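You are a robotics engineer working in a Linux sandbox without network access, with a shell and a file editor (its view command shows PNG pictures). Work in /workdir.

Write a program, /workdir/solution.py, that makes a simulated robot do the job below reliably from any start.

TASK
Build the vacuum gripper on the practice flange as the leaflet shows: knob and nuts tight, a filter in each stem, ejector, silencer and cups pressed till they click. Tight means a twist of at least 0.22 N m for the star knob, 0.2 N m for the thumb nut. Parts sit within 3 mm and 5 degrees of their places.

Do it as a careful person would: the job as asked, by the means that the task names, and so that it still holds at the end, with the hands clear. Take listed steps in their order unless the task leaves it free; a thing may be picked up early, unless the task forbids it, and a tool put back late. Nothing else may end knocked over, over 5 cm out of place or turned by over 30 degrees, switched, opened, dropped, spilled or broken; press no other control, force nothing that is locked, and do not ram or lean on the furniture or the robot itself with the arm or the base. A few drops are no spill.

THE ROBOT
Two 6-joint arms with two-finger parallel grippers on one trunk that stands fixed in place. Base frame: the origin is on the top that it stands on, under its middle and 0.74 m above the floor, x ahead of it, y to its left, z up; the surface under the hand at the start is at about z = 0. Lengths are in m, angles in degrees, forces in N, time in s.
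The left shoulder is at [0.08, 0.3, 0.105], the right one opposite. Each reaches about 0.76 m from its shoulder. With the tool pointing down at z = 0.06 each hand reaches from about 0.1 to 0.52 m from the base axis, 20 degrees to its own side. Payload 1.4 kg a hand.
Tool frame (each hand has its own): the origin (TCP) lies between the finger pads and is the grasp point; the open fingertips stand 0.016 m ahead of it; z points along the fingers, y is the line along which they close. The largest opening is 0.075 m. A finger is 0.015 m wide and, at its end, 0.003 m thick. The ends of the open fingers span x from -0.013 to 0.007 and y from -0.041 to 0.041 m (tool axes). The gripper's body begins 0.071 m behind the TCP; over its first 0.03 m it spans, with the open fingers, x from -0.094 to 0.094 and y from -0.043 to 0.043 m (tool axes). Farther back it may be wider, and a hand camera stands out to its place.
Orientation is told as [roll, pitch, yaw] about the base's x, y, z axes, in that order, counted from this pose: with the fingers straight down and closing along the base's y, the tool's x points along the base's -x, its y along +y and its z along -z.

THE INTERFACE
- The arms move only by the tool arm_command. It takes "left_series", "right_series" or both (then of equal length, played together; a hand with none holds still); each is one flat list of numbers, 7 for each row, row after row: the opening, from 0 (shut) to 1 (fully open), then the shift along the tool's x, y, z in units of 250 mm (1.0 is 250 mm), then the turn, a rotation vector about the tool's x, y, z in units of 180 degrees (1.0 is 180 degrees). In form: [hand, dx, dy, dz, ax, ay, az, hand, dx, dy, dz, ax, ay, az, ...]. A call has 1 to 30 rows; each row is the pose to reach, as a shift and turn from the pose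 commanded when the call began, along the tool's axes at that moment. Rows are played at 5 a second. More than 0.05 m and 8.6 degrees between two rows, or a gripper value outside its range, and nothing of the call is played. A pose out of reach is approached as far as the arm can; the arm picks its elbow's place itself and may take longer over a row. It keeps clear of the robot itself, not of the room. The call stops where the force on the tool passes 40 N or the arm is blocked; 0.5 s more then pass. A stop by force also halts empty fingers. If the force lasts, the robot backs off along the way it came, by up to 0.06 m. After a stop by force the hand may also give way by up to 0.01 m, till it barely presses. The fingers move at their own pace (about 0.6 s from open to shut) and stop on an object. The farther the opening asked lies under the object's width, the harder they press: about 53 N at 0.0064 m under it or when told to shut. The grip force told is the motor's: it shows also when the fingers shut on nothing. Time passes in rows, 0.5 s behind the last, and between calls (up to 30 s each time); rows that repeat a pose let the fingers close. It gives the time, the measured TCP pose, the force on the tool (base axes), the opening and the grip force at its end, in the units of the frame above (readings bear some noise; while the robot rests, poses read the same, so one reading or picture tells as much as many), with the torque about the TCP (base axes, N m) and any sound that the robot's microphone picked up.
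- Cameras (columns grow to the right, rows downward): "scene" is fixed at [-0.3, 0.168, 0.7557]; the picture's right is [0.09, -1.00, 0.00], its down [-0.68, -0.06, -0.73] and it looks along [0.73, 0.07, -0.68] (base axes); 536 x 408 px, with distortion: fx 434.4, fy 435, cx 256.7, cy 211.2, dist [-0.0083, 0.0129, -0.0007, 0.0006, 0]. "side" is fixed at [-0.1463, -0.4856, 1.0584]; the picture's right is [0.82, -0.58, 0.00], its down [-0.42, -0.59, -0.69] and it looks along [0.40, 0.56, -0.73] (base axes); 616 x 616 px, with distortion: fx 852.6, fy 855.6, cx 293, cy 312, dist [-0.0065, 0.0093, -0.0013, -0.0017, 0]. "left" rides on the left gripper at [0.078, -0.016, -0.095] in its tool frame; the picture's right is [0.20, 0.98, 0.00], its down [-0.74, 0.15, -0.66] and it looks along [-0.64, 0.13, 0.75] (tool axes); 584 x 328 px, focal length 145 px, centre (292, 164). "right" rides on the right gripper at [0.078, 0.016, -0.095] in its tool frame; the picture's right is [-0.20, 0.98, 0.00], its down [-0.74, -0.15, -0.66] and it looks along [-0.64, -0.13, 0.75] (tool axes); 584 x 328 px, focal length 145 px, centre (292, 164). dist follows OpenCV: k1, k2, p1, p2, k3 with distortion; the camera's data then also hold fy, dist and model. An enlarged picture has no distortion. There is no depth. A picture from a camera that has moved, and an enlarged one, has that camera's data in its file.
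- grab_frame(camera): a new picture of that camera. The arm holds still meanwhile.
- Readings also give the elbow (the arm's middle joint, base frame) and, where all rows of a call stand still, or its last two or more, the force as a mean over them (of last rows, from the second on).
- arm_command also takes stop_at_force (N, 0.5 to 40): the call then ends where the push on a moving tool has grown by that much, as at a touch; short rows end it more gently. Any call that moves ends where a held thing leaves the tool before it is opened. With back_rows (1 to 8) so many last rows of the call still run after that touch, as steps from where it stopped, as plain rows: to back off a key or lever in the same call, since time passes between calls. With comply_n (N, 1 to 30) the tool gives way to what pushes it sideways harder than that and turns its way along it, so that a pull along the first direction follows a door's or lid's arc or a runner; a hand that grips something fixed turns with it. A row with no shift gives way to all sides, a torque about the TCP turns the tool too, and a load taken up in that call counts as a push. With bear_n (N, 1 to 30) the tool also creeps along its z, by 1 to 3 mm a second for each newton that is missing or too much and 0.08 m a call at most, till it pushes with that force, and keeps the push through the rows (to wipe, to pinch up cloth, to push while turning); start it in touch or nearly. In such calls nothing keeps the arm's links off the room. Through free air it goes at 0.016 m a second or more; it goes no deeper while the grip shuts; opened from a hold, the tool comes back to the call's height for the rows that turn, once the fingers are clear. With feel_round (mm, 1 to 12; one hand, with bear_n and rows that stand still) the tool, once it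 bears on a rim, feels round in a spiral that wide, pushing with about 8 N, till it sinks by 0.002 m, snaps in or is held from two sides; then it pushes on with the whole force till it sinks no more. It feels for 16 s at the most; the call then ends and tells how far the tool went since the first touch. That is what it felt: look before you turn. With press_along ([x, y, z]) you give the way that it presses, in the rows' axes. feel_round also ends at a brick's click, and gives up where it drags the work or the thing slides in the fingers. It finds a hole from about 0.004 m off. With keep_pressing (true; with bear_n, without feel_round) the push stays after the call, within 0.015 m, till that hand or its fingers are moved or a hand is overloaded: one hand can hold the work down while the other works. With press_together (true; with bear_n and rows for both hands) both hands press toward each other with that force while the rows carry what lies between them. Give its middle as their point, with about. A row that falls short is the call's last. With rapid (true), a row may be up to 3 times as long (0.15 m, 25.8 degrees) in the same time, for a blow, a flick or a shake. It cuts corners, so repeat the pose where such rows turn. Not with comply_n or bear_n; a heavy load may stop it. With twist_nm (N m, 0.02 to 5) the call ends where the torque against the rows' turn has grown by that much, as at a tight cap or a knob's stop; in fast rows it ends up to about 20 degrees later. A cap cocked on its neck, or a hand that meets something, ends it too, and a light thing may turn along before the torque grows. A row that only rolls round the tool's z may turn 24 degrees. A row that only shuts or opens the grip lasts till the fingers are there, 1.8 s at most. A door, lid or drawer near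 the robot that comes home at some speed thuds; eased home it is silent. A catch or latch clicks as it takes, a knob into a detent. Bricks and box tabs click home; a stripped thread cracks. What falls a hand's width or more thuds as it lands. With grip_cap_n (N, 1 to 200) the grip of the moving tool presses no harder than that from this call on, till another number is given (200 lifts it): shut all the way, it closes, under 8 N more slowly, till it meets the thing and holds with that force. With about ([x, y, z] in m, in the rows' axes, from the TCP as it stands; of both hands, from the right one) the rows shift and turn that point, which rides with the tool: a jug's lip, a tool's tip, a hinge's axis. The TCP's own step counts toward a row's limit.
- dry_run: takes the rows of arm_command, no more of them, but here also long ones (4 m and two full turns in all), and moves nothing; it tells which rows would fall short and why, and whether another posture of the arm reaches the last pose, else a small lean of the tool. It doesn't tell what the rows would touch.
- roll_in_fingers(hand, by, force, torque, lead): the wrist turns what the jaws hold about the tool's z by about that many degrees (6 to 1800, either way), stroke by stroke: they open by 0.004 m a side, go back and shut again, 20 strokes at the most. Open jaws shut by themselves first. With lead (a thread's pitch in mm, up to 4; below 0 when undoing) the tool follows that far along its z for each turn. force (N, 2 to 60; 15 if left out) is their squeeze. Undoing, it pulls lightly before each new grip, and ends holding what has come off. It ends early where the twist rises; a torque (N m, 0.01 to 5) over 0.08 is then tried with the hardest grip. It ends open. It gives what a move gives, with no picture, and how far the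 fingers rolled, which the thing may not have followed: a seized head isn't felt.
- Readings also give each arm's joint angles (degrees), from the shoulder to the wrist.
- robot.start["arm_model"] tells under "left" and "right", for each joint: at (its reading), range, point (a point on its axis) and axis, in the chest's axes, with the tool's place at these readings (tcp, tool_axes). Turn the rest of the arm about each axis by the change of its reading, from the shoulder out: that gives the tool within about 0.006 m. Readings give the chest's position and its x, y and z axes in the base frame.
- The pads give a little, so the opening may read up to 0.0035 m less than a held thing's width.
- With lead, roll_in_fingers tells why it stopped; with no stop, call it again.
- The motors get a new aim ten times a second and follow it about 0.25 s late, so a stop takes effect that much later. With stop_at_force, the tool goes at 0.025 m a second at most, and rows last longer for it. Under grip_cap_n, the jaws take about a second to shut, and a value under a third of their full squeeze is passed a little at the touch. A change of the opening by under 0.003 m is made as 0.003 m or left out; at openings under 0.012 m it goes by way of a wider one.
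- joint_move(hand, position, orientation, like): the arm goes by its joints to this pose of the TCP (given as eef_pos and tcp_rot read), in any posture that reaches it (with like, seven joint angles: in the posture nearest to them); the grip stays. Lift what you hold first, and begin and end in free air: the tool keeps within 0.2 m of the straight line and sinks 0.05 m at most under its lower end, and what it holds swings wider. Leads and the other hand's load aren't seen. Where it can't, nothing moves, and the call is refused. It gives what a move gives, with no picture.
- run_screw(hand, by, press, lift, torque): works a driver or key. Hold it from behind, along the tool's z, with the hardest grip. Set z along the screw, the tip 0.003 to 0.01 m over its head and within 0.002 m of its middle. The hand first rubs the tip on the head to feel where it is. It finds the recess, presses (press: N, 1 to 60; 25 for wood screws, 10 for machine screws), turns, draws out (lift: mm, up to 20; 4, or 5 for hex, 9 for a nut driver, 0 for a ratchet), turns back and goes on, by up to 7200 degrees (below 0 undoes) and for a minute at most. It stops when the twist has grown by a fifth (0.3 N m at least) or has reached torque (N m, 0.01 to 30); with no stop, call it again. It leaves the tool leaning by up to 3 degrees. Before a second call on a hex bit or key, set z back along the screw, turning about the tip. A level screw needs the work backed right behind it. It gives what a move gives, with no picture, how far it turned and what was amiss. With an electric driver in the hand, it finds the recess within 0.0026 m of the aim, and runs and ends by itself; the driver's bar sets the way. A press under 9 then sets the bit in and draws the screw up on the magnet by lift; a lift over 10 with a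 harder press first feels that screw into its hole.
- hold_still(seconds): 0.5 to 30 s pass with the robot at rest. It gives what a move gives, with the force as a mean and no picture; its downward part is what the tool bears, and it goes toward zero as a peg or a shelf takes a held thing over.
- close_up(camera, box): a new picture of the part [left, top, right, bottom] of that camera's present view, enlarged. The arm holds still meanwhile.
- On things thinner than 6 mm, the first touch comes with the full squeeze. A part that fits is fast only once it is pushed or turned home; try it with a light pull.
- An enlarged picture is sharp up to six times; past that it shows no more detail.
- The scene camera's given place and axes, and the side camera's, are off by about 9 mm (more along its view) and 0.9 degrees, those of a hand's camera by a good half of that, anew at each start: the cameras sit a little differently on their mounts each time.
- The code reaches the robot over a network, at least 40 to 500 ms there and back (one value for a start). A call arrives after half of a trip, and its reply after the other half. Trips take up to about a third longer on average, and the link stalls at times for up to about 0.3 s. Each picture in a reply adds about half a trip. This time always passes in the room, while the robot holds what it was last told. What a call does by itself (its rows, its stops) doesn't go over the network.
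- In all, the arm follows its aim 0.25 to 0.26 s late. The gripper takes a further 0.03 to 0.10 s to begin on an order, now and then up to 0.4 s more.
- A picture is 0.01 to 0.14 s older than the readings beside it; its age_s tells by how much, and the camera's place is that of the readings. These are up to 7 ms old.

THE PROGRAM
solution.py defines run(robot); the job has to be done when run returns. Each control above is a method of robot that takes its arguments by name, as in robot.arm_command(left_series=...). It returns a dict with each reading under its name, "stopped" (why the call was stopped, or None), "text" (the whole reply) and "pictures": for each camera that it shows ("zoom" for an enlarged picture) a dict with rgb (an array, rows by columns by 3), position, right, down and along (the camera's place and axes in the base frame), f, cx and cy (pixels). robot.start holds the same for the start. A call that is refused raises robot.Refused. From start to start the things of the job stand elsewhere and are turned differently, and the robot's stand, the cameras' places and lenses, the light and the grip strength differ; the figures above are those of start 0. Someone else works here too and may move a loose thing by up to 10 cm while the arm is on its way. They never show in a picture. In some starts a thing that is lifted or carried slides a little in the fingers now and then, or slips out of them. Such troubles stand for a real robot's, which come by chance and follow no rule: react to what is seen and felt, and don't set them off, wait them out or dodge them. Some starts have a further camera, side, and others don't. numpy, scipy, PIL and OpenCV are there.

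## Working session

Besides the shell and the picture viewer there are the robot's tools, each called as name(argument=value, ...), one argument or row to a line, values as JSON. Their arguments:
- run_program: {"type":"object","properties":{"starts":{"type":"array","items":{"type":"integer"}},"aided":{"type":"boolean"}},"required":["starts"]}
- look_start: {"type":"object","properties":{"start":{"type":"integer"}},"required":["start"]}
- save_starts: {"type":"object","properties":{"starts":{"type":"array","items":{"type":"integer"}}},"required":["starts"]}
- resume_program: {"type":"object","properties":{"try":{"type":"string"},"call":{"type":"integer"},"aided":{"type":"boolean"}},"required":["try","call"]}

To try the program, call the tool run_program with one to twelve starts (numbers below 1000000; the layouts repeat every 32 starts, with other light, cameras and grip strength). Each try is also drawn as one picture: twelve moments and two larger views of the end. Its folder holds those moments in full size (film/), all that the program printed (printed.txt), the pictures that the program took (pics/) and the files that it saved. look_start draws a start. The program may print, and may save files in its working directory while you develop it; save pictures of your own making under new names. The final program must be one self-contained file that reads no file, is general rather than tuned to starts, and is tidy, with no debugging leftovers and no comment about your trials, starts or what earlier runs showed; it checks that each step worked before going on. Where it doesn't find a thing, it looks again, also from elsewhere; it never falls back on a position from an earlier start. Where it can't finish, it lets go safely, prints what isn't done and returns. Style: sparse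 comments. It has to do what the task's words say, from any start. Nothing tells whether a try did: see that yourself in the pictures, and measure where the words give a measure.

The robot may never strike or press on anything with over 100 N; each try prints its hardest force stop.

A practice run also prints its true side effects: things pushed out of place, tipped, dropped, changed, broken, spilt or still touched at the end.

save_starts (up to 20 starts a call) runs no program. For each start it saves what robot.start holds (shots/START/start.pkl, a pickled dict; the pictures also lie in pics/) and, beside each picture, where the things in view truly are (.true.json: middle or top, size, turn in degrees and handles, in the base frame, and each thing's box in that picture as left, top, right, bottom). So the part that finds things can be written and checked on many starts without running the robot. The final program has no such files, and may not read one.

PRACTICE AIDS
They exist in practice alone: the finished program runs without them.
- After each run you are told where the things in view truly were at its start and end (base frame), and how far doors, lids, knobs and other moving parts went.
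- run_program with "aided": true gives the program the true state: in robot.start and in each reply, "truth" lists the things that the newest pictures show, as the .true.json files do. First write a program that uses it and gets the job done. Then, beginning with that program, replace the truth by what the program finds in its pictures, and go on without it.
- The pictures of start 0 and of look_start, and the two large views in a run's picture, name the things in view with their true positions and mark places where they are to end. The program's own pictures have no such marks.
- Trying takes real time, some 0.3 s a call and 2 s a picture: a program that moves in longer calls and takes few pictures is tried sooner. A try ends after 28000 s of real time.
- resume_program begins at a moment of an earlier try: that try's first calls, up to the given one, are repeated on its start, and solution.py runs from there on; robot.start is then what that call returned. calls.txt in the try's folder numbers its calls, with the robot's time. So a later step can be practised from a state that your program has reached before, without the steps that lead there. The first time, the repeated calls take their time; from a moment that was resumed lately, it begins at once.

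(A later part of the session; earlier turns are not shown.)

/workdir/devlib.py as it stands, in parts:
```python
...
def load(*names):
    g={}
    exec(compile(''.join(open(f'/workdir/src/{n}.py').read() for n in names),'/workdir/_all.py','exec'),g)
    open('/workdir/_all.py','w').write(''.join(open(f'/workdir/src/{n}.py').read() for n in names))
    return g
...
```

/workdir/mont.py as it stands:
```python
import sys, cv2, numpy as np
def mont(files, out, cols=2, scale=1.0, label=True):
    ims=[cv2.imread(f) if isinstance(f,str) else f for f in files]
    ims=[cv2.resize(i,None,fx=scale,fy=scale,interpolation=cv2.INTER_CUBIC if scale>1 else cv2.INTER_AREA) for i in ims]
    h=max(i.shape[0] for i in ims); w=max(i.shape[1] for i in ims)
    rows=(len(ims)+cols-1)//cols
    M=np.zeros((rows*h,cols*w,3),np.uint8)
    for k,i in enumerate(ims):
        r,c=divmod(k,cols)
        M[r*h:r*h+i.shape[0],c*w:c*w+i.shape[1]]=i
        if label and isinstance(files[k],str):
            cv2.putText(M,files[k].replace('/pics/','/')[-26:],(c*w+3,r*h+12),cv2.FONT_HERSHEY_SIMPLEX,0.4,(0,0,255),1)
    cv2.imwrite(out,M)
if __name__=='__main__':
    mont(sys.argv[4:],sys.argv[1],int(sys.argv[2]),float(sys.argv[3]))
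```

```bash
cd /workdir && cat src/world.py src/arm.py
```

```text
# ---------------------------------------------------------------- one Kalman filter over arms, cameras and things

class Node:
    """A pose, local to a parent's; its six error terms are a shift and a turn in the parent's axes."""
    size = 6

    def __init__(self, local, parent=None):
        self.local, self.parent = local, parent

    @property
    def T(self):
        return self.local if self.parent is None else self.parent.T @ self.local

    @property
    def p(self):
        return self.T[:3, 3]

    def motion(self, n, at):
        """Shift (of the point at) and turn of this node for each term of the state."""
        J = np.zeros((6, n)) if self.parent is None else self.parent.motion(n, at)
        R = np.eye(3) if self.parent is None else self.parent.T[:3, :3]
        J[:, self.terms] = np.hstack([np.vstack([R, 0 * R]), turns(R.T, at - self.p)])
        return J

    def correct(self, x):
        self.local = nudged(self.local, x)


def turns(axes, arms):
    return np.hstack([np.cross(axes, arms), axes]).T


class Thing(Node):
    def __init__(self, kind, local, parent=None):
        super().__init__(local, parent)
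        self.kind, self.shape = kind, SHAPES[kind]

    def body(self):
        return Body(self.kind, self.T)


class Camera(Node):
    def __init__(self, name, picture, parent=None):
        self.name, self.lens = name, View(picture)
        self.mount = self.lens.T if parent is None else inv(parent.read) @ self.lens.T
        super().__init__(self.mount, parent)

    def box(self, points, most):
        """The part of the picture that holds the points, enlarged so many times at most."""
        lens = self.lens
        size = np.array([lens.w, lens.h])
        uv = np.clip(lens.pixels(apply(inv(self.T), points)), 0, size)
        extent = size * np.clip((np.ptp(uv, axis=0) / size).max(), 1 / most, 1)
        corner = np.clip((uv.min(0) + uv.max(0) - extent) / 2, 0, size - extent)
        return [int(round(v)) for v in (*corner, *(corner + extent))]


MID = np.radians([0, 45, 80, 45, 0, 0])
WOBBLE = np.diag(spread(0.8, 0.8, 0.2, 0.2))


class Tool(Node):
    """The true tool pose. Terms: base shift and turn, joint offsets, gains and sags, and a wobble that fades as it moves."""
    size = 30
    prior = np.concatenate([np.diag(spread(12, 10, 0.6, 0.6)), np.radians([1.2, 1.5, 2, 2.5, 2, 2]), np.full(6, 0.008),
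                            np.radians([0, 1, 1, 1, 0.5, 0]), WOBBLE])

    def __init__(self, hand):
        super().__init__(None)
        self.hand, self.values = hand, np.zeros(self.size)

    def joint_terms(self, q):
        points, axes, T = chain(self.hand, q)
        centres = np.vstack([points[2:5], apply(T, [-CRANK, 0, -0.1])])
        masses = np.array([[0, 0, 0, 0], [1, 0.8, 0.4, 0.7], [0, 1.4, 0.7, 1.2], [0, 0, 2.4, 4.2], [0, 0, 0, 10], [0, 0, 0, 0]])
        sag = [np.cross(UP, m @ (centres - point)) @ axis for m, point, axis in zip(masses, points, axes)]
        return np.hstack([np.eye(6), np.diag(q - MID), np.diag(sag)])

    def true_joints(self, q):
        return q + self.joint_terms(q) @ self.values[6:24]

    def model(self, q):
        T = forward(self.hand, self.true_joints(q))
        return nudged(nudged(T, self.values[:6], foot(self.hand)), self.values[24:])

    def set_reading(self, read, q):
        self.read, self.q = read, q
        self.local = self.model(q) @ inv(forward(self.hand, q)) @ read

    def joints_for(self, T):
        """The joint readings at which the tool truly has this pose, or None."""
        read = self.read @ inv(self.local) @ T
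        for start in (read, nudged(read, np.r_[0.1 * (foot(self.hand) - read[:3, 3]), 0, 0, 0])):
            q = inverse(self.hand, start)
            for _ in range(3):
                if q is not None:
                    q = inverse(self.hand, forward(self.hand, q) @ inv(self.model(q)) @ T)
            if q is not None:
                return q
        return None

    def motion(self, n, at):
        points, axes, _ = chain(self.hand, self.true_joints(self.q))
        points = points + self.values[:3]
        shifts = np.eye(6)[:, :3]
        J = np.zeros((6, n))
        J[:, self.terms] = np.hstack([shifts, turns(np.eye(3), at - foot(self.hand)), turns(axes, at - points) @ self.joint_terms(self.q),
                                      shifts, turns(np.eye(3), at - self.p)])
        return J

    def correct(self, x):
        self.values = self.values + x
        self.set_reading(self.read, self.q)


class Belief:
    def __init__(self):
        self.nodes, self.P = [], np.zeros((0, 0))

    def add(self, node, spread):
        n = len(self.P)
        node.terms = slice(n, n + node.size)
        self.nodes.append(node)
        self.P = np.pad(self.P, (0, node.size))
        self.loosen(node, spread)
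        return node

    def loosen(self, node, spread):
        self.P[node.terms, node.terms] += spread @ spread.T

    def attach(self, node, parent, local, spread):
        node.parent, node.local = parent, local
        self.P[node.terms], self.P[:, node.terms] = 0, 0
        self.loosen(node, spread)

    def moved(self, tool, read, q):
        way = np.abs(q - tool.q) @ [0.45, 0.45, 0.35, 0.2, 0.15, 0.08]
        keep = math.exp(-way / 0.25 - 0.03 * min(1.0, way / 0.002))
        wobble = slice(tool.terms.stop - 6, tool.terms.stop)
        self.P[wobble] *= keep
        self.P[:, wobble] *= keep
        self.P[wobble, wobble] += np.diag((1 - keep ** 2) * WOBBLE ** 2)
        tool.values[-6:] *= keep
        tool.set_reading(read, q)

    def relative(self, node, other):
        n = len(self.P)
        return node.motion(n, node.p) - other.motion(n, node.p)

    def doubt(self, node, other):
        """How far, at one sigma, a node's place may be off as seen from another."""
        J = self.relative(node, other)[:3]
        return math.sqrt(np.linalg.eigvalsh(J @ self.P @ J.T)[-1])

    def fit(self, view, things, others):
        """Fits things to a view within the present doubt; the result can then be accepted."""
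        camera = view.camera
        view.T = camera.T
        J = np.vstack([self.relative(t, camera) for t in things])
        C = J @ self.P @ J.T
        for k, thing in enumerate(things):
            sight = np.r_[thing.p - camera.p, 0, 0, 0]
            floor = spread(0.08, 0.08, 0.1, 0.05)
            C[6 * k:6 * k + 6, 6 * k:6 * k + 6] += floor @ floor + np.outer(sight, sight) * 0.002 ** 2
        root = np.linalg.cholesky(C)
        fit = Fit(view, [t.body() for t in things], root, others)
        fit.gain = np.linalg.solve(root, J @ self.P).T
        return fit

    def accept(self, fit):
        x = fit.gain @ fit.x
        self.P = self.P - fit.gain @ (np.eye(len(fit.x)) - fit.cov) @ fit.gain.T
        for node in self.nodes:
            node.correct(x[node.terms])


# ---------------------------------------------------------------- the arms and the cameras

OPENING = 0.075
SHAKE = np.radians([0.8, 0.8, -1.0, 1.0, 0.5, 0.5])
FRICTION = np.radians([0.2, 0.35, 0.35, 0.35, 0.2, 0.2])
FADE = [1.1, -1.0, 0.9, -0.8, 0.7, -0.6, 0.5, -0.35, 0.2, 0, 0]


class Trouble(Exception):
    pass


def tool_axes(heading, tilt):
    """Fingers closing level, leaning by tilt from straight down toward the heading."""
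    return rz(heading) @ ry(-tilt) @ DOWN


def raised(T, height):
    return pose(T[:3, 3] + height * UP, T[:3, :3])


def between(A, B, share):
    return nudged(A, share * gap(A, B))


def gap(A, B):
    return np.r_[B[:3, 3] - A[:3, 3], rotvec(B[:3, :3] @ A[:3, :3].T)]


class Arm:
    def __init__(self, cell, hand):
        self.cell, self.hand, self.grip, self.held = cell, hand, 1.0, None
        belief, start = cell.belief, cell.robot.start
        self.tool = belief.add(Tool(hand), np.diag(Tool.prior))
        self.tool.set_reading(*self.reading(start))
        self.camera = belief.add(Camera(hand, start['pictures'][hand], self.tool), spread(3.5, 3.5, 0.5, 0.5))
        self.fingers = [belief.add(Thing(kind, np.eye(4), self.tool), spread(0.1)) for kind in ('finger+', 'finger-')]
        self.take(start)
        self.bias = np.zeros(6)
        self.resume()

    def reading(self, reply):
        h = self.hand
        read, told = pose(reply[h + '_eef_pos'], rpy_to_R(reply[h + '_tcp_rot'])), joints_of(h, reply[h + '_joint angles'])
        q = inverse(h, read)
        return read, q if q is not None and np.abs(q - told).max() < 0.01 else told

    def take(self, reply):
        h = self.hand
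        self.cell.belief.moved(self.tool, *self.reading(reply))
        self.width, self.squeeze = reply[h + '_gripper_width'], reply[h + '_gripper_force']
        self.force, self.torque = np.array(reply[h + '_wrist_force']), np.array(reply[h + '_wrist_torque'])
        for finger, sign in zip(self.fingers, (1, -1)):
            finger.local[1, 3] = sign * self.width / 2

    @property
    def T(self):
        return self.tool.T

    def bodies(self):
        return [f.body() for f in self.fingers] + [Body('palm', self.T)]

    def joints(self, T):
        q = self.tool.joints_for(T)
        if q is None:
            raise Trouble('a pose lies out of reach')
        return q

    def play(self, path, width=None, **options):
        """Commands a row for each joint vector (more where they lie far apart); tells why it stopped, if it did."""
        if width is not None:
            self.grip = min(1.0, width / OPENING)
        rows = []
        for q in path:
            rows += [self.aim + (q - self.aim) * s for s in shares(self.hand, self.aim + self.bias, q + self.bias)]
            self.aim = q
        for k in range(0, len(rows), 30):
            back, series = inv(self.command), []
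            for q in rows[k:k + 30]:
                self.command = forward(self.hand, q + self.bias)
                D = back @ self.command
                series += [self.grip, *(D[:3, 3] / 0.25), *(rotvec(D[:3, :3]) / math.pi)]
            reply = self.cell.call('arm_command', **{self.hand + '_series': [round(float(v), 6) for v in series]}, **options)
            if reply['stopped']:
                self.resume()
                return reply['stopped']
        return None

    def resume(self):
        """The robot has taken its measured pose for the commanded one."""
        self.command, self.aim = self.tool.read, self.tool.q - self.bias

    def line(self, T, step=0.012, ease=1.0, **options):
        """A straight move, each joint led by as much as its friction holds it back."""
        start, goal = self.tool.model(self.aim), self.joints(T)
        d = gap(start, T)
        n = max(1, math.ceil(max(np.linalg.norm(d[:3]) / step, np.linalg.norm(d[3:]) / 0.1)))
        lead = ease * FRICTION * np.tanh((goal - self.tool.q) / FRICTION)
        stopped = self.play([self.joints(between(start, T, k / n)) + lead for k in (*range(1, n + 1), n, n)], **options)
        return stopped

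    def settle(self, T, within=0.0007, tries=3):
        """Goes to a near pose with a fading shake, which leaves the joints in the middle of their friction."""
        for _ in range(tries):
            q = self.joints(T)
            self.play([q + a * SHAKE for a in FADE])
            miss = 0.7 * np.clip(q - self.tool.q, -0.03, 0.03)
            self.bias, self.aim = self.bias + miss, self.aim - miss
            if np.linalg.norm(gap(self.T, T)[:3] * [1, 1, 0.5]) < within:
                break

    def sweep(self, path):
        return self.play([*path, path[-1], path[-1]])

    def set_width(self, width, **options):
        return self.play([self.aim], width, **options)


def shares(hand, a, b):
    """Shares of the way between two joint vectors that keep each row within the robot's limits."""
    n = 8 if np.abs(a - b).max() > 0.1 else 1
    probes = [forward(hand, a + (b - a) * k / n) for k in range(n + 1)]
    steps = np.array([gap(A, B) for A, B in zip(probes, probes[1:])])
    n = max(1, math.ceil(n * max(np.linalg.norm(steps[:, :3], axis=1).max() / 0.04, np.linalg.norm(steps[:, 3:], axis=1).max() / 0.135)))
    return np.arange(1, n + 1) / n


class Cell:
    """The robot, and what it believes about itself and the things around it."""

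    def __init__(self, robot):
        self.robot, self.belief, self.things = robot, Belief(), []
        pictures = robot.start['pictures']
        self.arms = [Arm(self, hand) for hand in SIDE]
        self.fixed = [self.belief.add(Camera(name, pictures[name]), spread(6, 6, 0.6, 0.6)) for name in ('side', 'scene') if name in pictures]

    def call(self, name, **arguments):
        reply = getattr(self.robot, name)(**arguments)
        if 'left_eef_pos' in reply:
            for arm in self.arms:
                arm.take(reply)
        return reply

    def add(self, kind, local, parent, doubt):
        self.things.append(self.belief.add(Thing(kind, local, parent), doubt))
        return self.things[-1]

    def view(self, camera, picture):
        view = View(picture, camera.lens.white)
        if camera.parent:
            self.belief.moved(camera.parent, view.T @ inv(camera.mount), camera.parent.q)
        view.camera, view.T = camera, camera.T
        return view

    def snap(self, camera, points=None, most=6):
        if points is None:
            view = self.view(camera, self.call('grab_frame', camera=camera.name)['pictures'][camera.name])
        else:
            view = self.view(camera, self.call('close_up', camera=camera.name, box=camera.box(points, most))['pictures']['zoom'])
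        return view

    def fit(self, view, things):
        others = [t.body() for t in self.things if t not in things]
        for arm in self.arms:
            others += [f.body() for f in arm.fingers if f not in things] + [Body('palm', arm.T)]
        return self.belief.fit(view, things, others)

    def in_view(self, view):
        C = apply(inv(view.T), [t.p for t in self.things])
        return [t for t, c in zip(self.things, C) if c[2] > 0.03 and view.free(view.pixels(c), -40)]
```

```bash
cd /workdir && cat src/dbg.py src/x0.py src/e1.py
```

```text
import pickle, sys, types, os, time, traceback
np.set_printoptions(precision=2, suppress=True, linewidth=200)
LOG, NOTES = [], open('notes.txt', 'w')


def note(*a):
    print(f'[{SPY.n}]', *a, file=NOTES, flush=True)


class Spy:
    def __init__(self, robot):
        self.robot, self.n, self.start, self.Refused, self.truth = robot, 0, robot.start, robot.Refused, {}
        self.text = open('texts.txt', 'w')

    def __getattr__(self, name):
        def call(**a):
            r = getattr(self.robot, name)(**a)
            self.n += 1
            slim = {k: v for k, v in r.items() if k != 'pictures'}
            slim['pictures'] = {c: dict(p, rgb=cv2.imencode('.png', p['rgb'])[1]) for c, p in (r.get('pictures') or {}).items()}
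            LOG.append((self.n, name, a, slim))
            if r.get('truth'): self.truth = r['truth']
            lines = [l for l in r['text'].split('\n') if not l.startswith(('left_', 'right_', 'chest', 'clock', 'truth'))]
            print(self.n, r.get('clock'), name, {k: v for k, v in a.items() if 'series' not in k}, r['stopped'], ' | '.join(lines)[:600], file=self.text, flush=True)
            return r
        return call


def fake_module():
    m = sys.modules.setdefault(Cell.__module__, types.ModuleType(Cell.__module__))
    for k, v in list(globals().items()):
        if isinstance(v, type) and v.__module__ == Cell.__module__ and not hasattr(m, k): setattr(m, k, v)


class Dump(pickle.Pickler):
    def persistent_id(self, o):
        if isinstance(o, Spy): return ('spy', '')
        if isinstance(o, Shape): return ('shape', [k for k, v in SHAPES.items() if v is o][0])
        if isinstance(o, type) and globals().get(o.__name__) is o and o.__module__ == Cell.__module__: return ('class', o.__name__)


class Load(pickle.Unpickler):
    def persistent_load(self, p):
        return SPY if p[0] == 'spy' else SHAPES[p[1]] if p[0] == 'shape' else globals()[p[1]]


def checkpoint(state, name):
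    for c in state['cell'].belief.nodes:
        if isinstance(c, Camera): c.lens.rgb = c.lens.image = c.lens.blocked = None; c.lens.slopes = {}
    with open(f'ck_{SPY.n}.pkl', 'wb') as f: Dump(f).dump(state)
    note('checkpoint', name)


def restore(run, n):
    SPY.n = n
    return Load(open(f'/workdir/runs/{run}/ck_{n}.pkl', 'rb')).load()


def draw(fit, name=''):
    os.makedirs('fits', exist_ok=True)
    im = cv2.resize(fit.view.rgb[:, :, ::-1].copy(), None, fx=1.5, fy=1.5, interpolation=cv2.INTER_CUBIC)
    uv = fit.samples()[0]
    for u, f in zip(uv, getattr(fit, 'found', np.zeros(len(uv), bool))):
        cv2.circle(im, tuple(int(x) for x in np.round(((u + 0.5) * 1.5 - 0.5) * 16)), 10, (0, 255, 255) if f else (255, 0, 255), -1, cv2.LINE_AA, 4)
    cv2.putText(im, f'{SPY.n} {name}', (4, 16), 0, 0.55, (0, 0, 255), 1)
    k = 0
    while os.path.exists(f'fits/{SPY.n:04d}_{k}.jpg'): k += 1
    cv2.imwrite(f'fits/{SPY.n:04d}_{k}.jpg', im)


def show(T):
    return f'{np.round(T[:3, 3] * 1e3, 1)} {np.round(np.degrees(Rotation.from_matrix(T[:3, :3]).as_euler("xyz")), 1)}'


def run(robot):
    global SPY
    SPY = Spy(robot)
    t0 = time.time()
    try:
        main(SPY)
    except Exception:
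        print(traceback.format_exc()[-1500:])
    finally:
        pickle.dump(LOG, open('log.pkl', 'wb'))
        print('calls', SPY.n, 'real', round(time.time() - t0))


def lv(x, y, z, yaw=0):
    return pose([x, y, z], rz(math.radians(yaw)))


def world0(cell):
    W = {'cell': cell}
    def add(n, k, T, parent=None, s=spread(3, 0, 0, 2)):
        W[n] = cell.add(k, T, parent, s); return W[n]
    add('frame', 'frame', lv(0.612, 0.511, 0, -167)); add('flange', 'flange', lv(0.451, 0.260, 0, -135))
    add('rest', 'rest', lv(0.7785, 0.4105, 0, -47)); add('k1', 'keeper', lv(0.754, 0.437, 0.012, -47)); add('k2', 'keeper', lv(0.803, 0.384, 0.012, -47))
    add('knob', 'knob', lv(0.214, 0.264, 0)); add('nut', 'nut', lv(0.1735, 0.217, 0))
    for i, c in enumerate([(0.334, 0.231), (0.301, 0.128), (0.226, 0.064), (0.169, -0.046)]): add(f'cup{i}', 'cup', lv(*c, 0))
    tr = add('tray', 'tray', lv(0.3885, 0.038, 0, -120)); s = spread(0.4)
    for i in range(4):
        add(f'stem{i}', 'stem', lv(-0.096 + 0.048 * i, 0.025, 0.014), tr, s); add(f'filter{i}', 'filter', lv(-0.096 + 0.048 * i, -0.025, 0.004), tr, s)
    add('sil', 'silencer', lv(0.096, -0.025, 0.014), tr, s); add('ej', 'ejector', lv(0.096, 0.025, 0.014), tr, s)
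    return W


def around(p, r):
    return p + r * np.vstack([np.eye(3), -np.eye(3)])


def look(cell, cam, p=None, r=0.05, things=None, name=''):
    v = cell.snap(cam, None if p is None else around(p, r))
    th = things or [t for t in cell.in_view(v) if t.kind != 'rest' and (cam.parent is None or np.linalg.norm(t.p - cam.p) < 0.4)]
    if not th: return
    f = cell.fit(v, th)
    sup = (f.support * f.count).sum() / max(1, f.count.sum())
    draw(f, name)
    if sup > 0.45: cell.belief.accept(f)
    note('look', name, cam.name, [(t.kind, round(float(s), 2), int(c)) for t, s, c in zip(th, f.support, f.count)][:5], 'x2 %.1f' % (f.x @ f.x))
    return v


def at(arm, p, tilt, psi=0):
    a = math.atan2(p[1] - foot(arm.hand)[1], p[0] - foot(arm.hand)[0])
    return pose(p, tool_axes(a + math.radians(psi), math.radians(tilt)))


def travel(arm, T):
    arm.sweep([arm.joints(T)])


def hold(heading, tilt, floor, along=0.0):
    """tool pose in the part's frame"""
    R = tool_axes(heading, tilt)
    p = -0.012 * R[:, 2] + along * np.array([math.cos(heading), math.sin(heading), 0])
    p[2] = floor + 0.016 * math.cos(tilt) + 0.007 * math.sin(tilt)
    return pose(p, R)


def grab(arm, part, **o):
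    cell = arm.cell
    arm.set_width(0, **o)
    L = inv(arm.T) @ part.T
    z = unit(L[:3, 2] * [1, 0, 1])
    if part.kind in ('frame', 'keeper'):
        k = 1 if part.kind == 'frame' else 0
        a = np.array([0, np.sign(L[1, k]), 0.0])
        R = np.array([np.cross(a, z), a, z] if k else [a, np.cross(z, a), z]).T
    else:
        R = np.array([np.cross([0, 1, 0], z), [0, 1, 0], z]).T
    L = pose(L[:3, 3] * [1, 0, 1], R)
    S = np.zeros((6, 7)); S[:, :6] = np.diag([0.0012, 0.0003, 0.0012, *np.radians([0.5, 0.1, 0.5])])
    w = np.array([0, math.radians(1.5), 0]); S[:, 6] = np.r_[np.cross(w, L[:3, 3] - [0, 0, 0.008]), w]
    cell.belief.attach(part, arm.tool, L, S)
    arm.held = part
    note('grabbed', part.kind, 'width', arm.width, 'force', arm.squeeze, show(L))


def truth(name):
    th = SPY.truth['things'] if isinstance(SPY.truth, dict) and 'things' in SPY.truth else SPY.truth
    return [(t['centre'], t['yaw'], t['tilt'], t['foot_top_z']) for t in th if t['name'] == name]


def room(arm, T):
    q = arm.tool.joints_for(T)
    return -90 if q is None else math.degrees(min((q - LOW).min(), (HIGH - q).min(), q[2] - math.radians(35)))


def above(arm, T, h):
    T = raised(T, h)
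    d = unit((foot(arm.hand) - T[:3, 3]) * [1, 1, 0])
    for k in range(30):
        U = pose(T[:3, 3] + 0.005 * k * d, T[:3, :3])
        if room(arm, U) > 3: return U
    raise Trouble('no room')


def down(arm):
    return [round(float(v), 4) for v in -arm.T[2, :3]]


def feel(arm, bear, width, rows=3, **o):
    if width: o['feel_round'] = width
    r = arm.play([arm.tool.read] * rows, bear_n=bear, press_along=down(arm), **o)
    note('feel', r['clock'], r['stopped'], arm.force, [l for l in r['text'].split('\n') if not l.startswith(('left', 'right', 'chest', 'clock'))])
    return r


def carry(arm, T, z=0.15):
    """lift, move, lower"""
    def high(T):
        return above(arm, T, max(0, z - T[2, 3]))
    a, b = arm.T, T
    way = [high(a) if a[2, 3] < z else a, high(b)]
    arm.sweep([arm.joints(between(a, way[0], 0.5)), arm.joints(way[0]), arm.joints(way[1]), arm.joints(between(way[1], b, 0.5)), arm.joints(b)])


def heading_at(arm, p, psi=0):
    d = p - foot(arm.hand)
    return math.atan2(d[1], d[0]) + math.radians(psi)


def yaw_of(T):
    return math.atan2(T[1, 0], T[0, 0])


def pick(arm, part, G, width, r=0.05, lift=0.03, **o):
    cell = arm.cell
    arm.grip = min(1, width / OPENING)
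    carry(arm, above(arm, part.T @ G, 0.045))
    look(cell, arm.camera, part.p, r + 0.03)
    arm.line(above(arm, part.T @ G, 0.025)); look(cell, arm.camera, part.p, r)
    arm.line(part.T @ G); arm.settle(part.T @ G, 0.001, 2); look(cell, arm.camera, part.p, r)
    note('gap', gap(arm.T, part.T @ G)[:3] * 1e3, arm.force)
    grab(arm, part, **o); look(cell, arm.camera, part.p, r)
    arm.line(raised(arm.T, 0.015), 0.005); note('lifted', arm.force, arm.width)
    arm.line(above(arm, arm.T, lift)); look(cell, arm.camera, part.p, r); note(show(part.local))


def seat_pose(arm, part, base, local, heading=None):
    S = base.T @ local
    if heading is not None:
        y = -part.local[1, :3] if False else part.local[1, :3]
        S = pose(S[:3, 3], rz(heading + math.pi / 2 - math.atan2(y[1], y[0])))
    return S @ inv(part.local)


def insert(arm, part, base, local, entry, heading=None, r=0.05, over=0.008, name=None, tries=6):
    cell = arm.cell
    G = lambda h, d=(0, 0): pose([d[0], d[1], h]) @ seat_pose(arm, part, base, local, heading)
    rel = lambda: inv(base.T @ local) @ part.T
    carry(arm, G(entry + 0.025))
    look(cell, arm.camera, part.p, r + 0.04)
    arm.line(G(entry + 0.008))
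    for k in range(tries):
        arm.settle(G(entry + 0.006), 0.001, 1)
        look(cell, arm.camera, part.p, r)
        if part.kind == 'frame':
            for c in cell.fixed: look(cell, c, part.p, 0.12, [part, base])
        arm.settle(G(entry + 0.005), 0.0007, 2)
        a = show(rel())
        arm.line(G(entry - 0.010), 0.0025)
        note('try', a, '->', show(rel()), arm.force)
        if rel()[2, 3] < entry - 0.004: break
        arm.line(G(entry + 0.007))
    for h in np.arange(entry - 0.016, -over - 0.0059, -0.006):
        arm.line(G(h), 0.003); note('push %.0f' % (h * 1e3), show(rel()), arm.force, arm.torque)
    look(cell, arm.camera, part.p, r); note(show(rel()), name and truth(name))
    return G


def release(arm, part, base, local, width, name=None, r=0.05):
    cell = arm.cell
    arm.line(raised(arm.T, -0.002))
    now = inv(base.T) @ part.T
    arm.set_width(width)
    cell.belief.attach(part, base, local if part.kind in ('frame', 'keeper') else pose(local[:3, 3]), spread(0.5, 3, 0.7, 1))
    arm.held = None
    arm.line(above(arm, arm.T, 0.03))
    look(cell, arm.camera, part.p, r + 0.02); note('released', show(inv(local) @ part.local), name and truth(name))


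def main(robot):
    cell = Cell(robot); W = world0(cell); L = cell.arms[0]; cam = L.camera
    travel(L, at(L, (0.3, 0.45, 0.12), 0))
    for w in (0.075, 0.05):
        L.set_width(w); look(cell, cam, np.array(apply(L.T, [-0.01, 0, 0])), 0.055, L.fingers, 'fingers')
    L.set_width(0.075)
    for c in cell.fixed: look(cell, c)
    travel(L, at(L, (0.36, 0.3, 0.15), 20)); look(cell, cam); look(cell, cam, W['flange'].p, 0.1)
    travel(L, at(L, (0.45, 0.26, 0.125), 35, 50)); look(cell, cam); look(cell, cam, W['flange'].p + 0.03 * UP, 0.07)
    fr = W['frame']; fl = W['flange']
    pick(L, fr, hold(math.pi, math.radians(37), 0.003), 0.075, 0.08)
    checkpoint(W, 'frame held')
    insert(L, fr, fl, pose([0, 0, 0.04]), 0.032, None, 0.09, name='gripper frame')
    release(L, fr, fl, pose([0, 0, 0.04]), 0.07, 'gripper frame', 0.09)
    checkpoint(W, 'frame on')
    kn = W['knob']
    pick(L, kn, hold(heading_at(L, kn.p) - yaw_of(kn.T), 0, 0.003), 0.055, 0.04)
    checkpoint(W, 'knob held')
    insert(L, kn, fr, pose([0, 0, 0.016]), 0.016, heading_at(L, fr.p, 60), 0.06, -0.004, 'star knob', 1)
    checkpoint(W, 'knob on')
```

View /workdir/start0/pics/000_side.png

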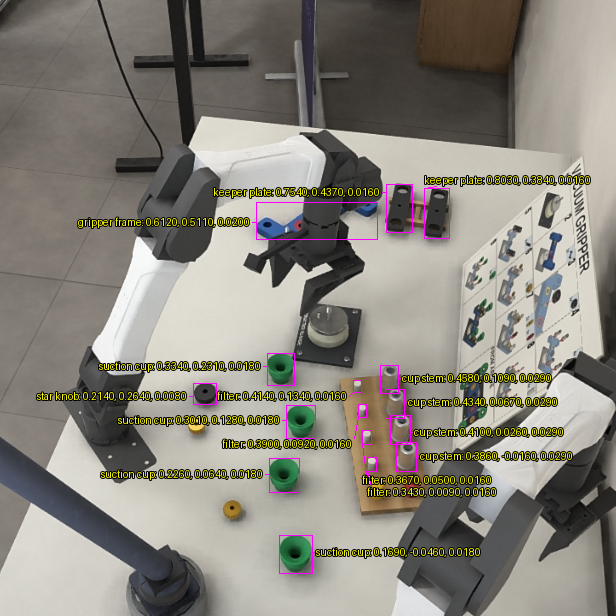

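View /workdir/start0/pics/000_scene.png

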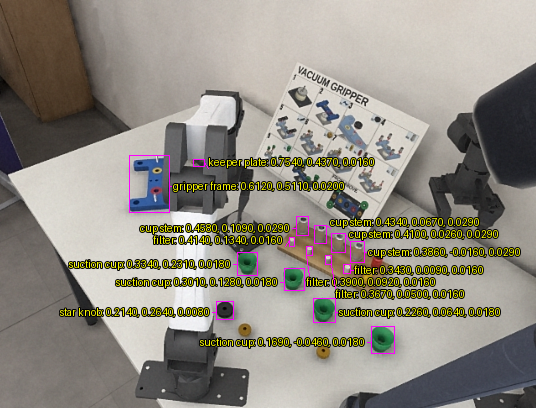

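```bash
cd /workdir && ls runs runs/019_start0 pics v; cat runs/019_start0/notes.txt | cut -c1-220; cat lay.py devlib.py
```

```text
pics:

runs:
001_start0
004_start0
005_start0
006_start0
007_start0
008_start0
009_start0
010_start0
011_start0
012_start0
013_start0
014_start0
015_start0
016_start0
017_start0
018_start0
019_start0

runs/019_start0:
calls.txt
ck_26.pkl
ck_46.pkl
ck_59.pkl
ck_69.pkl
film
film.png
fits
log.pkl
notes.txt
pics
printed.txt
solution.py
texts.txt

v:
a.png
[3] look fingers left [('finger+', 0.72, 155), ('finger-', 0.86, 174)] x2 3.6
[5] look fingers left [('finger+', 0.78, 159), ('finger-', 0.92, 184)] x2 3.2
[7] look  side [('frame', 0.96, 500), ('flange', 0.96, 500), ('keeper', 0.69, 251), ('keeper', 0.76, 251), ('knob', 0.8, 115)] x2 4.6
[8] look  scene [('frame', 0.15, 229), ('flange', 0.83, 230), ('keeper', 0.72, 232), ('keeper', 0.68, 163), ('knob', 0.9, 71)] x2 4.6
[10] look  left [('flange', 0.91, 471), ('cup', 1.0, 125), ('tray', 0.98, 82), ('stem', 0.36, 181), ('filter', 1.0, 40)] x2 2.3
[11] look  left [('flange', 0.91, 468), ('stem', 0.73, 75), ('filter', 1.0, 40)] x2 3.9
[13] look  left [('flange', 0.94, 386)] x2 10.3
[14] look  left [('flange', 0.87, 389)] x2 3.9
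[16] look  left [('frame', 0.9, 500), ('keeper', 0.72, 192), ('keeper', 0.6, 234)] x2 7.8
[18] look  left [('frame', 0.87, 500), ('keeper', 0.67, 169), ('keeper', 0.67, 195)] x2 15.7
[21] look  left [('frame', 0.8, 453), ('keeper', 0.66, 56), ('keeper', 0.92, 74)] x2 6.2
[21] gap [-0.45 -1.65 -2.26] [-0.8 -1.2 -0.4]
[22] grabbed frame width 0.0479 force 52.8 [ 8.  -0.  21.3] [180.   37.1   0. ]
[23] look  left [('frame', 0.79, 407), ('keeper', 0.58, 71), ('keeper', 0.93, 89)] x2 0.9
[24] lifted [-1.1 -2.1 -2.7] 0.0479
[26] look  left [('frame', 0.79, 415), ('keeper', 0.69, 176), ('keeper', 0.69, 249)] x2 1.7
[26] [ 8.4  0.2 21.3] [179.8  37.1  -0. ]
[26] checkpoint frame held
[28] look  left [('frame', 0.82, 500), ('flange', 0.57, 14)] x2 0.6
[31] look  left [('frame', 0.82, 444), ('flange', 0.62, 24)] x2 2.1
[32] look  side [('frame', 0.85, 463), ('flange', 0.68, 209)] x2 10.3
[33] look  scene [('frame', 0.53, 500), ('flange', 0.43, 215)] x2 6.5
[36] try [ 2.2 -0.8 34.3] [-0.5 -0.5 -0.1] -> [ 0.3 -0.6 22.7] [-0.  -0.3  0. ] [-0.2  0.1 -2.8]
[37] push 16 [ 0.9 -0.7 16.8] [ 0.  -0.2  0. ] [-0.4  0.1 -2.6] [-0.02  0.05 -0.04]
[38] push 10 [ 1.3  0.1 10. ] [-0.2 -0.1  0. ] [-0.1 -1.  -2.9] [-0.04  0.02  0.01]
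[39] push 4 [-0.1 -0.1  4.1] [-0.3 -0.1  0.1] [-0.3  0.  -2.2] [-0.06  0.   -0.01]
[40] push -2 [0.5 0.4 2.1] [-0.2 -0.1  0.1] [-0.9  0.1  1. ] [-0.02 -0.03  0.06]
[41] push -8 [-0.3  0.1  1.4] [-0.   0.   0.2] [-2.7 -0.9  6. ] [-0.03 -0.12  0.05]
[42] look  left [('frame', 0.79, 419), ('flange', 0.71, 92)] x2 1.3
[42] [-0.1  0.3  1.7] [0.  0.  0.1] [([0.452, 0.26, 0.062], -135.0, 1, [0.041, 0.083])]
[46] look  left [('frame', 0.88, 500), ('flange', 0.79, 168)] x2 2.6
[46] released [0.3 0.2 1.6] [0.5 0.2 0. ] [([0.451, 0.26, 0.062], -135.0, 0, [0.042, 0.082])]
[46] checkpoint frame on
[48] look  left [('knob', 0.81, 113), ('nut', 0.73, 89), ('cup', 0.0, 0)] x2 14.7
[50] look  left [('knob', 0.72, 112), ('nut', 0.69, 32)] x2 3.9
[54] look  left [('knob', 0.73, 113), ('nut', 0.73, 33)] x2 0.7
[54] gap [ -6.02  -0.88 -17.9 ] [ 1.3 -0.1  0.3]
[55] grabbed knob width 0.0 force 40.4 [ 4.6 -0.  36.4] [180.   -0.2 180. ]
[56] look  left [('knob', 0.71, 104), ('nut', 0.55, 29)] x2 25.4
[57] lifted [-0.1 -0.3  0. ] 0.0
[59] look  left [('knob', 0.0, 104), ('cup', 0.0, 0)] x2 0.0
[59] [ 4.6 -1.4 36.6] [-179.9   -0.1 -180. ]
[59] checkpoint knob held
[61] look  left [('frame', 0.93, 477), ('flange', 0.89, 322), ('knob', 0.08, 96), ('cup', 0.11, 18)] x2 19.4
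[64] look  left [('frame', 0.9, 277), ('flange', 0.83, 211), ('knob', 0.01, 90)] x2 8.5
[67] try [-4.7  4.2 24.2] [  -0.4   -0.8 -170.9] -> [-1.6  0.2  7.8] [  -0.1   -0.4 -170.9] [ 0.8 -0.3  0. ]
[68] push 0 [-0.1 -0.9  0.9] [   0.1   -0.2 -170.9] [0.6 0.2 0.3] [ 0.   -0.01 -0.01]
[69] look  left [('frame', 0.97, 205), ('flange', 0.84, 215), ('knob', 0.0, 97)] x2 5.1
[69] [-0.8 -1.4  1.5] [   0.3   -0.4 -170.8] [([0.214, 0.264, 0.008], -124.0, 0, [0.0, 0.016])]
[69] checkpoint knob on
import json, glob, pickle, numpy as np
import cv2
M=np.full((4*420,8*300,3),255,np.uint8)
names=set()
for s in range(32):
    th={}
    for f in glob.glob(f'shots/{s}/pics/*.true.json'):
        for t in json.load(open(f))['things']:
            th[(t['name'],tuple(t['centre']))]=t
            names.add((t['name'],tuple(t['size']),tuple(t.get('foot_top_z',()))))
    st=pickle.load(open(f'shots/{s}/start.pkl','rb'))
    fr=[t for t in th.values() if t['name']=='gripper frame']
    kp=[t for t in th.values() if t['name']=='keeper plate']
    sm=[t for t in th.values() if t['name']=='cup stem']
    kn=[t for t in th.values() if t['name']=='star knob']
    print(s,list(st['pictures']),'L',st['left_eef_pos'],'R',st['right_eef_pos'],'fr',[(t['centre'][:2],t['yaw']) for t in fr],'kp',[(t['centre'][:2],t['yaw']) for t in kp],'stem',sm[0]['centre'][:2],sm[0]['yaw'],'kn',[t['centre'][:2] for t in kn])
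    r,c=divmod(s,8)
    def px(p): return (int(c*300+150-p[1]*220),int(r*420+330-p[0]*220))
    for t in th.values():
        col={'gripper frame':(255,0,0),'keeper plate':(0,0,0),'cup stem':(128,128,128),'filter':(200,200,0),'star knob':(0,0,0),'suction cup':(0,160,0)}.get(t['name'],(0,0,255))
        a=np.radians(t['yaw']);R=np.array([[np.cos(a),-np.sin(a)],[np.sin(a),np.cos(a)]])
        pts=[px(np.array(t['centre'][:2])+R@np.array([i*t['size'][0]/2,j*t['size'][1]/2])) for i,j in((1,1),(1,-1),(-1,-1),(-1,1))]
        cv2.polylines(M,[np.array(pts)],True,col,1)
    for y in(0.3,-0.3):
        cv2.circle(M,px((0.06,y)),5,(0,0,255),-1)
    cv2.circle(M,px((0.0,0)),5,(0,0,0),-1)
    cv2.putText(M,str(s),(c*300+5,r*420+20),0,0.7,(0,0,0),2)
    cv2.rectangle(M,(c*300,r*420),(c*300+300,r*420+420),(200,200,200))
cv2.imwrite('v/a.png',M)
for n in sorted(names): print(n)
import sys, pickle, json, glob, cv2, numpy as np
sys.path.insert(0,'/workdir/src')
from kin import *
from mont import mont
np.set_printoptions(precision=4,suppress=True,linewidth=200)
def camT(p):
    R=np.array([p['right'],p['down'],p['along']],float).T
    u,s,v=np.linalg.svd(R)
    return pose(p['position'],u@v)
def proj(p,T,X):
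    c=apply(inv(T),X); x=c[...,:2]/c[...,2:]
    if 'dist' in p:
        k1,k2,p1,p2,k3=p['dist']; r2=(x**2).sum(-1,keepdims=True); a,b=x[...,:1],x[...,1:]
        x=x*(1+k1*r2+k2*r2*r2)+np.concatenate([2*p1*a*b+p2*(r2+2*a*a),p1*(r2+2*b*b)+2*p2*a*b],-1)
    return x*[p['f'],p.get('fy',p['f'])]+[p['cx'],p['cy']]
def rect(p,T,O,half,res=0.0002,grid=0.01):
    xs=np.arange(-half[0],half[0],res); ys=np.arange(half[1],-half[1],-res)
    X,Y=np.meshgrid(xs,ys); P=apply(O,np.stack([X,Y,0*X],-1)); u=proj(p,T,P).astype(np.float32)
    im=cv2.remap(p['rgb'][:,:,::-1].copy(),u[...,0],u[...,1],cv2.INTER_CUBIC)
    if grid:
        for x in np.arange(-30,31)*grid:
            for y in np.arange(-30,31)*grid:
                cv2.circle(im,(int(round((x+half[0])/res)),int(round((half[1]-y)/res))),1 if x or y else 3,(0,255,255) if x and y else (0,0,255),-1)
    return im
def true_cam(start,cam):
    from scipy.optimize import least_squares
    st=pickle.load(open(f'/workdir/shots/{start}/start.pkl','rb')); p=st['pictures'][cam]; T0=camT(p)
    th=[t for t in json.load(open(f'/workdir/shots/{start}/pics/000_{cam}.true.json'))['things'] if 'box' in t]
    def pts(t):
        a=np.linspace(0,2*np.pi,40); c=np.array(t['centre']); z0,z1=t['foot_top_z']
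        prof={'filter':[(0.0055,0.015),(0.0055,z1)],'cup stem':[(0.014,0.014),(0.014,0.018),(0.010,z1)],'star knob':[(0.0175,0),(0.0175,z1)],'suction cup':[(0.0135,0),(0.0205,z1)]}.get(t['name'])
        if t['name']=='keeper plate':
            return apply(pose(c,rz(np.radians(t['yaw']))),[(i*0.016,j*0.067,k*0.004) for i in(-1,1) for j in(-1,1) for k in(-1,1)])
        if prof: return np.concatenate([np.stack([c[0]+r*np.cos(a),c[1]+r*np.sin(a),z+0*a],1) for r,z in prof])
    def res(x):
        T=T0@pose(x[:3],rot(x[3:])); r=[]
        for t in th:
            P=pts(t)
            if P is None: continue
            u=proj(p,T,P); r+=list(np.r_[u.min(0),u.max(0)]-np.array(t['box']))
        return np.r_[r,x[:3]/0.01,x[3:]/0.02]
    o=least_squares(res,np.zeros(6),loss='cauchy',f_scale=1.0)
    return T0@pose(o.x[:3],rot(o.x[3:])),o.x,np.median(np.abs(o.fun))
def load(*names):
    g={}
    exec(compile(''.join(open(f'/workdir/src/{n}.py').read() for n in names),'/workdir/_all.py','exec'),g)
    open('/workdir/_all.py','w').write(''.join(open(f'/workdir/src/{n}.py').read() for n in names))
    return g
def draw(fit,scale=2,crop=None):
    v=fit.view; im=cv2.resize(v.rgb[:,:,::-1].copy(),None,fx=scale,fy=scale,interpolation=cv2.INTER_CUBIC)
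    uv,normal,cues,J,whose=fit.samples(); found=getattr(fit,'found',np.zeros(len(uv),bool))
    for u,f in zip(uv,found):
        cv2.circle(im,tuple(int(x) for x in np.round(((u+0.5)*scale-0.5)*16)),12,(0,255,255) if f else (255,0,255),-1,cv2.LINE_AA,4)
    if crop and len(uv):
        c=((uv.min(0)+uv.max(0))/2*scale).astype(int); x0=max(0,min(c[0]-crop[0]//2,im.shape[1]-crop[0])); y0=max(0,min(c[1]-crop[1]//2,im.shape[0]-crop[1]))
        im=im[y0:y0+crop[1],x0:x0+crop[0]]
    return im
```

```bash
cd /workdir && sed -n 46,60p runs/019_start0/texts.txt | cut -c1-700; python3 - <<'E'
import pickle
L=pickle.load(open('runs/019_start0/log.pkl','rb'))
for n,name,a,r in L:
    if n in (51,):
        print(r['text'][:2500]); print(r.keys())
E
```

```text
46 None close_up {'camera': 'left', 'box': [135, 0, 522, 217]} None 1.51 times; it has an f, cx and cy of its own
47 63.6 arm_command {} None left joints allow a turn about the tool's z of: [130.0, -130.0]
48 None close_up {'camera': 'left', 'box': [175, 31, 403, 159]} None 2.56 times; it has an f, cx and cy of its own
49 65.4 arm_command {} None left joints allow a turn about the tool's z of: [0.0, -130.0]
50 None close_up {'camera': 'left', 'box': [225, 81, 355, 154]} None 4.49 times; it has an f, cx and cy of its own
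51 66.5 arm_command {} None left hand out of reach, approached as far as the arm can: row 1 (row 1: the arm would meet the robot's body; short by 0.009 m and 0.0 degrees) | left joints allow a turn about the tool's z of: [0.0, -130.0]
52 69.3 arm_command {} None left joints allow a turn about the tool's z of: [0.0, -130.0]
53 70.3 arm_command {} None left hand out of reach, approached as far as the arm can: row 2 (row 2: the arm would meet the robot's body; short by 0.006 m and 3.0 degrees) | left joints allow a turn about the tool's z of: [0.0, -130.0]
54 None close_up {'camera': 'left', 'box': [224, 87, 356, 162]} None 4.37 times; it has an f, cx and cy of its own
55 72.0 arm_command {} None left joints allow a turn about the tool's z of: [0.0, -130.0]
56 None close_up {'camera': 'left', 'box': [227, 90, 358, 163]} None 4.46 times; it has an f, cx and cy of its own
57 74.5 arm_command {} None left joints allow a turn about the tool's z of: [130.0, -130.0]
58 76.4 arm_command {} None left joints allow a turn about the tool's z of: [130.0, -130.0]
59 None close_up {'camera': 'left', 'box': [226, 89, 356, 163]} None 4.43 times; it has an f, cx and cy of its own
60 80.2 arm_command {} None left joints allow a turn about the tool's z of: [10.0, -60.0]
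clock: 66.5
left_eef_pos: [0.2237, 0.259, 0.0435]
left_tcp_rot: [0.5, -6.4, -13.4]
left_wrist_force: [-1.0, 0.2, 0.7]
left_wrist_torque: [0.02, -0.01, -0.04]
left_gripper_width: 0.0547
left_gripper_force: 0.1
left_joint angles: [14.4, -16.9, 0.0, 136.8, 53.7, 90.6, 1.0]
left_elbow: [0.005, 0.3141, 0.358]
left hand out of reach, approached as far as the arm can: row 1 (row 1: the arm would meet the robot's body; short by 0.009 m and 0.0 degrees)
right_eef_pos: [0.3875, -0.221, 0.1188]
right_tcp_rot: [-0.2, 2.1, -0.1]
right_wrist_force: [-0.5, 0.1, 0.1]
right_wrist_torque: [-0.02, 0.0, -0.01]
right_gripper_width: 0.0749
right_gripper_force: 0.2
right_joint angles: [11.9, 26.2, 0.0, 74.0, 81.8, 89.8, 12.0]
right_elbow: [0.194, -0.2719, 0.3419]
left joints allow a turn about the tool's z of: [0.0, -130.0]
chest position: [-0.0002, -0.0001, 0.105]
chest axes: [[1.0, 0.0, 0.0], [0.0, 1.0, 0.0], [0.0, 0.0, 1.0]]
dict_keys(['stopped', 'text', 'clock', 'left_eef_pos', 'left_tcp_rot', 'left_wrist_force', 'left_wrist_torque', 'left_gripper_width', 'left_gripper_force', 'left_joint angles', 'left_elbow', 'left hand out of reach, approached as far as the arm can', 'right_eef_pos', 'right_tcp_rot', 'right_wrist_force', 'right_wrist_torque', 'right_gripper_width', 'right_gripper_force', 'right_joint angles', 'right_elbow', "left joints allow a turn about the tool's z of", 'chest position', 'chest axes', 'truth', 'pictures'])
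```

```bash
cd /workdir && ls runs/005_start0/pics | head -50; ls runs/001_start0/pics runs/004_start0/pics | head -40
```

```text
000_left.json
000_left.png
000_right.json
000_right.png
000_scene.json
000_scene.png
000_side.json
000_side.png
005_left.json
005_left.png
006_zoom.json
006_zoom.png
007_side.json
007_side.png
010_left.json
010_left.png
011_zoom.json
011_zoom.png
012_side.json
012_side.png
015_left.json
015_left.png
016_zoom.json
016_zoom.png
017_side.json
017_side.png
021_left.json
021_left.png
022_zoom.json
022_zoom.png
023_side.json
023_side.png
026_left.json
026_left.png
027_zoom.json
027_zoom.png
028_side.json
028_side.png
031_left.json
031_left.png
032_zoom.json
032_zoom.png
033_side.json
033_side.png
036_left.json
036_left.png
037_zoom.json
037_zoom.png
038_side.json
038_side.png
runs/001_start0/pics:
000_left.json
000_left.png
000_right.json
000_right.png
000_scene.json
000_scene.png
000_side.json
000_side.png
001_zoom.json
001_zoom.png
002_zoom.json
002_zoom.png
003_zoom.json
003_zoom.png
004_zoom.json
004_zoom.png
005_zoom.json
005_zoom.png
006_zoom.json
006_zoom.png
007_zoom.json
007_zoom.png
008_zoom.json
008_zoom.png
009_zoom.json
009_zoom.png
010_zoom.json
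010_zoom.png
011_zoom.json
011_zoom.png
012_zoom.json
012_zoom.png
013_zoom.json
013_zoom.png

runs/004_start0/pics:
000_left.json
000_left.png
000_right.json
```

```bash
cd /workdir && rm -f v/*.png; python3 mont.py v/a.png 4 0.7 runs/001_start0/pics/0{01,02,03,04,05,06,07,08,09,10,11,12}_zoom.png; python3 -c "
import cv2;print(cv2.imread('/workdir/v/a.png').shape)"
```

```text
(1293, 1724, 3)
```

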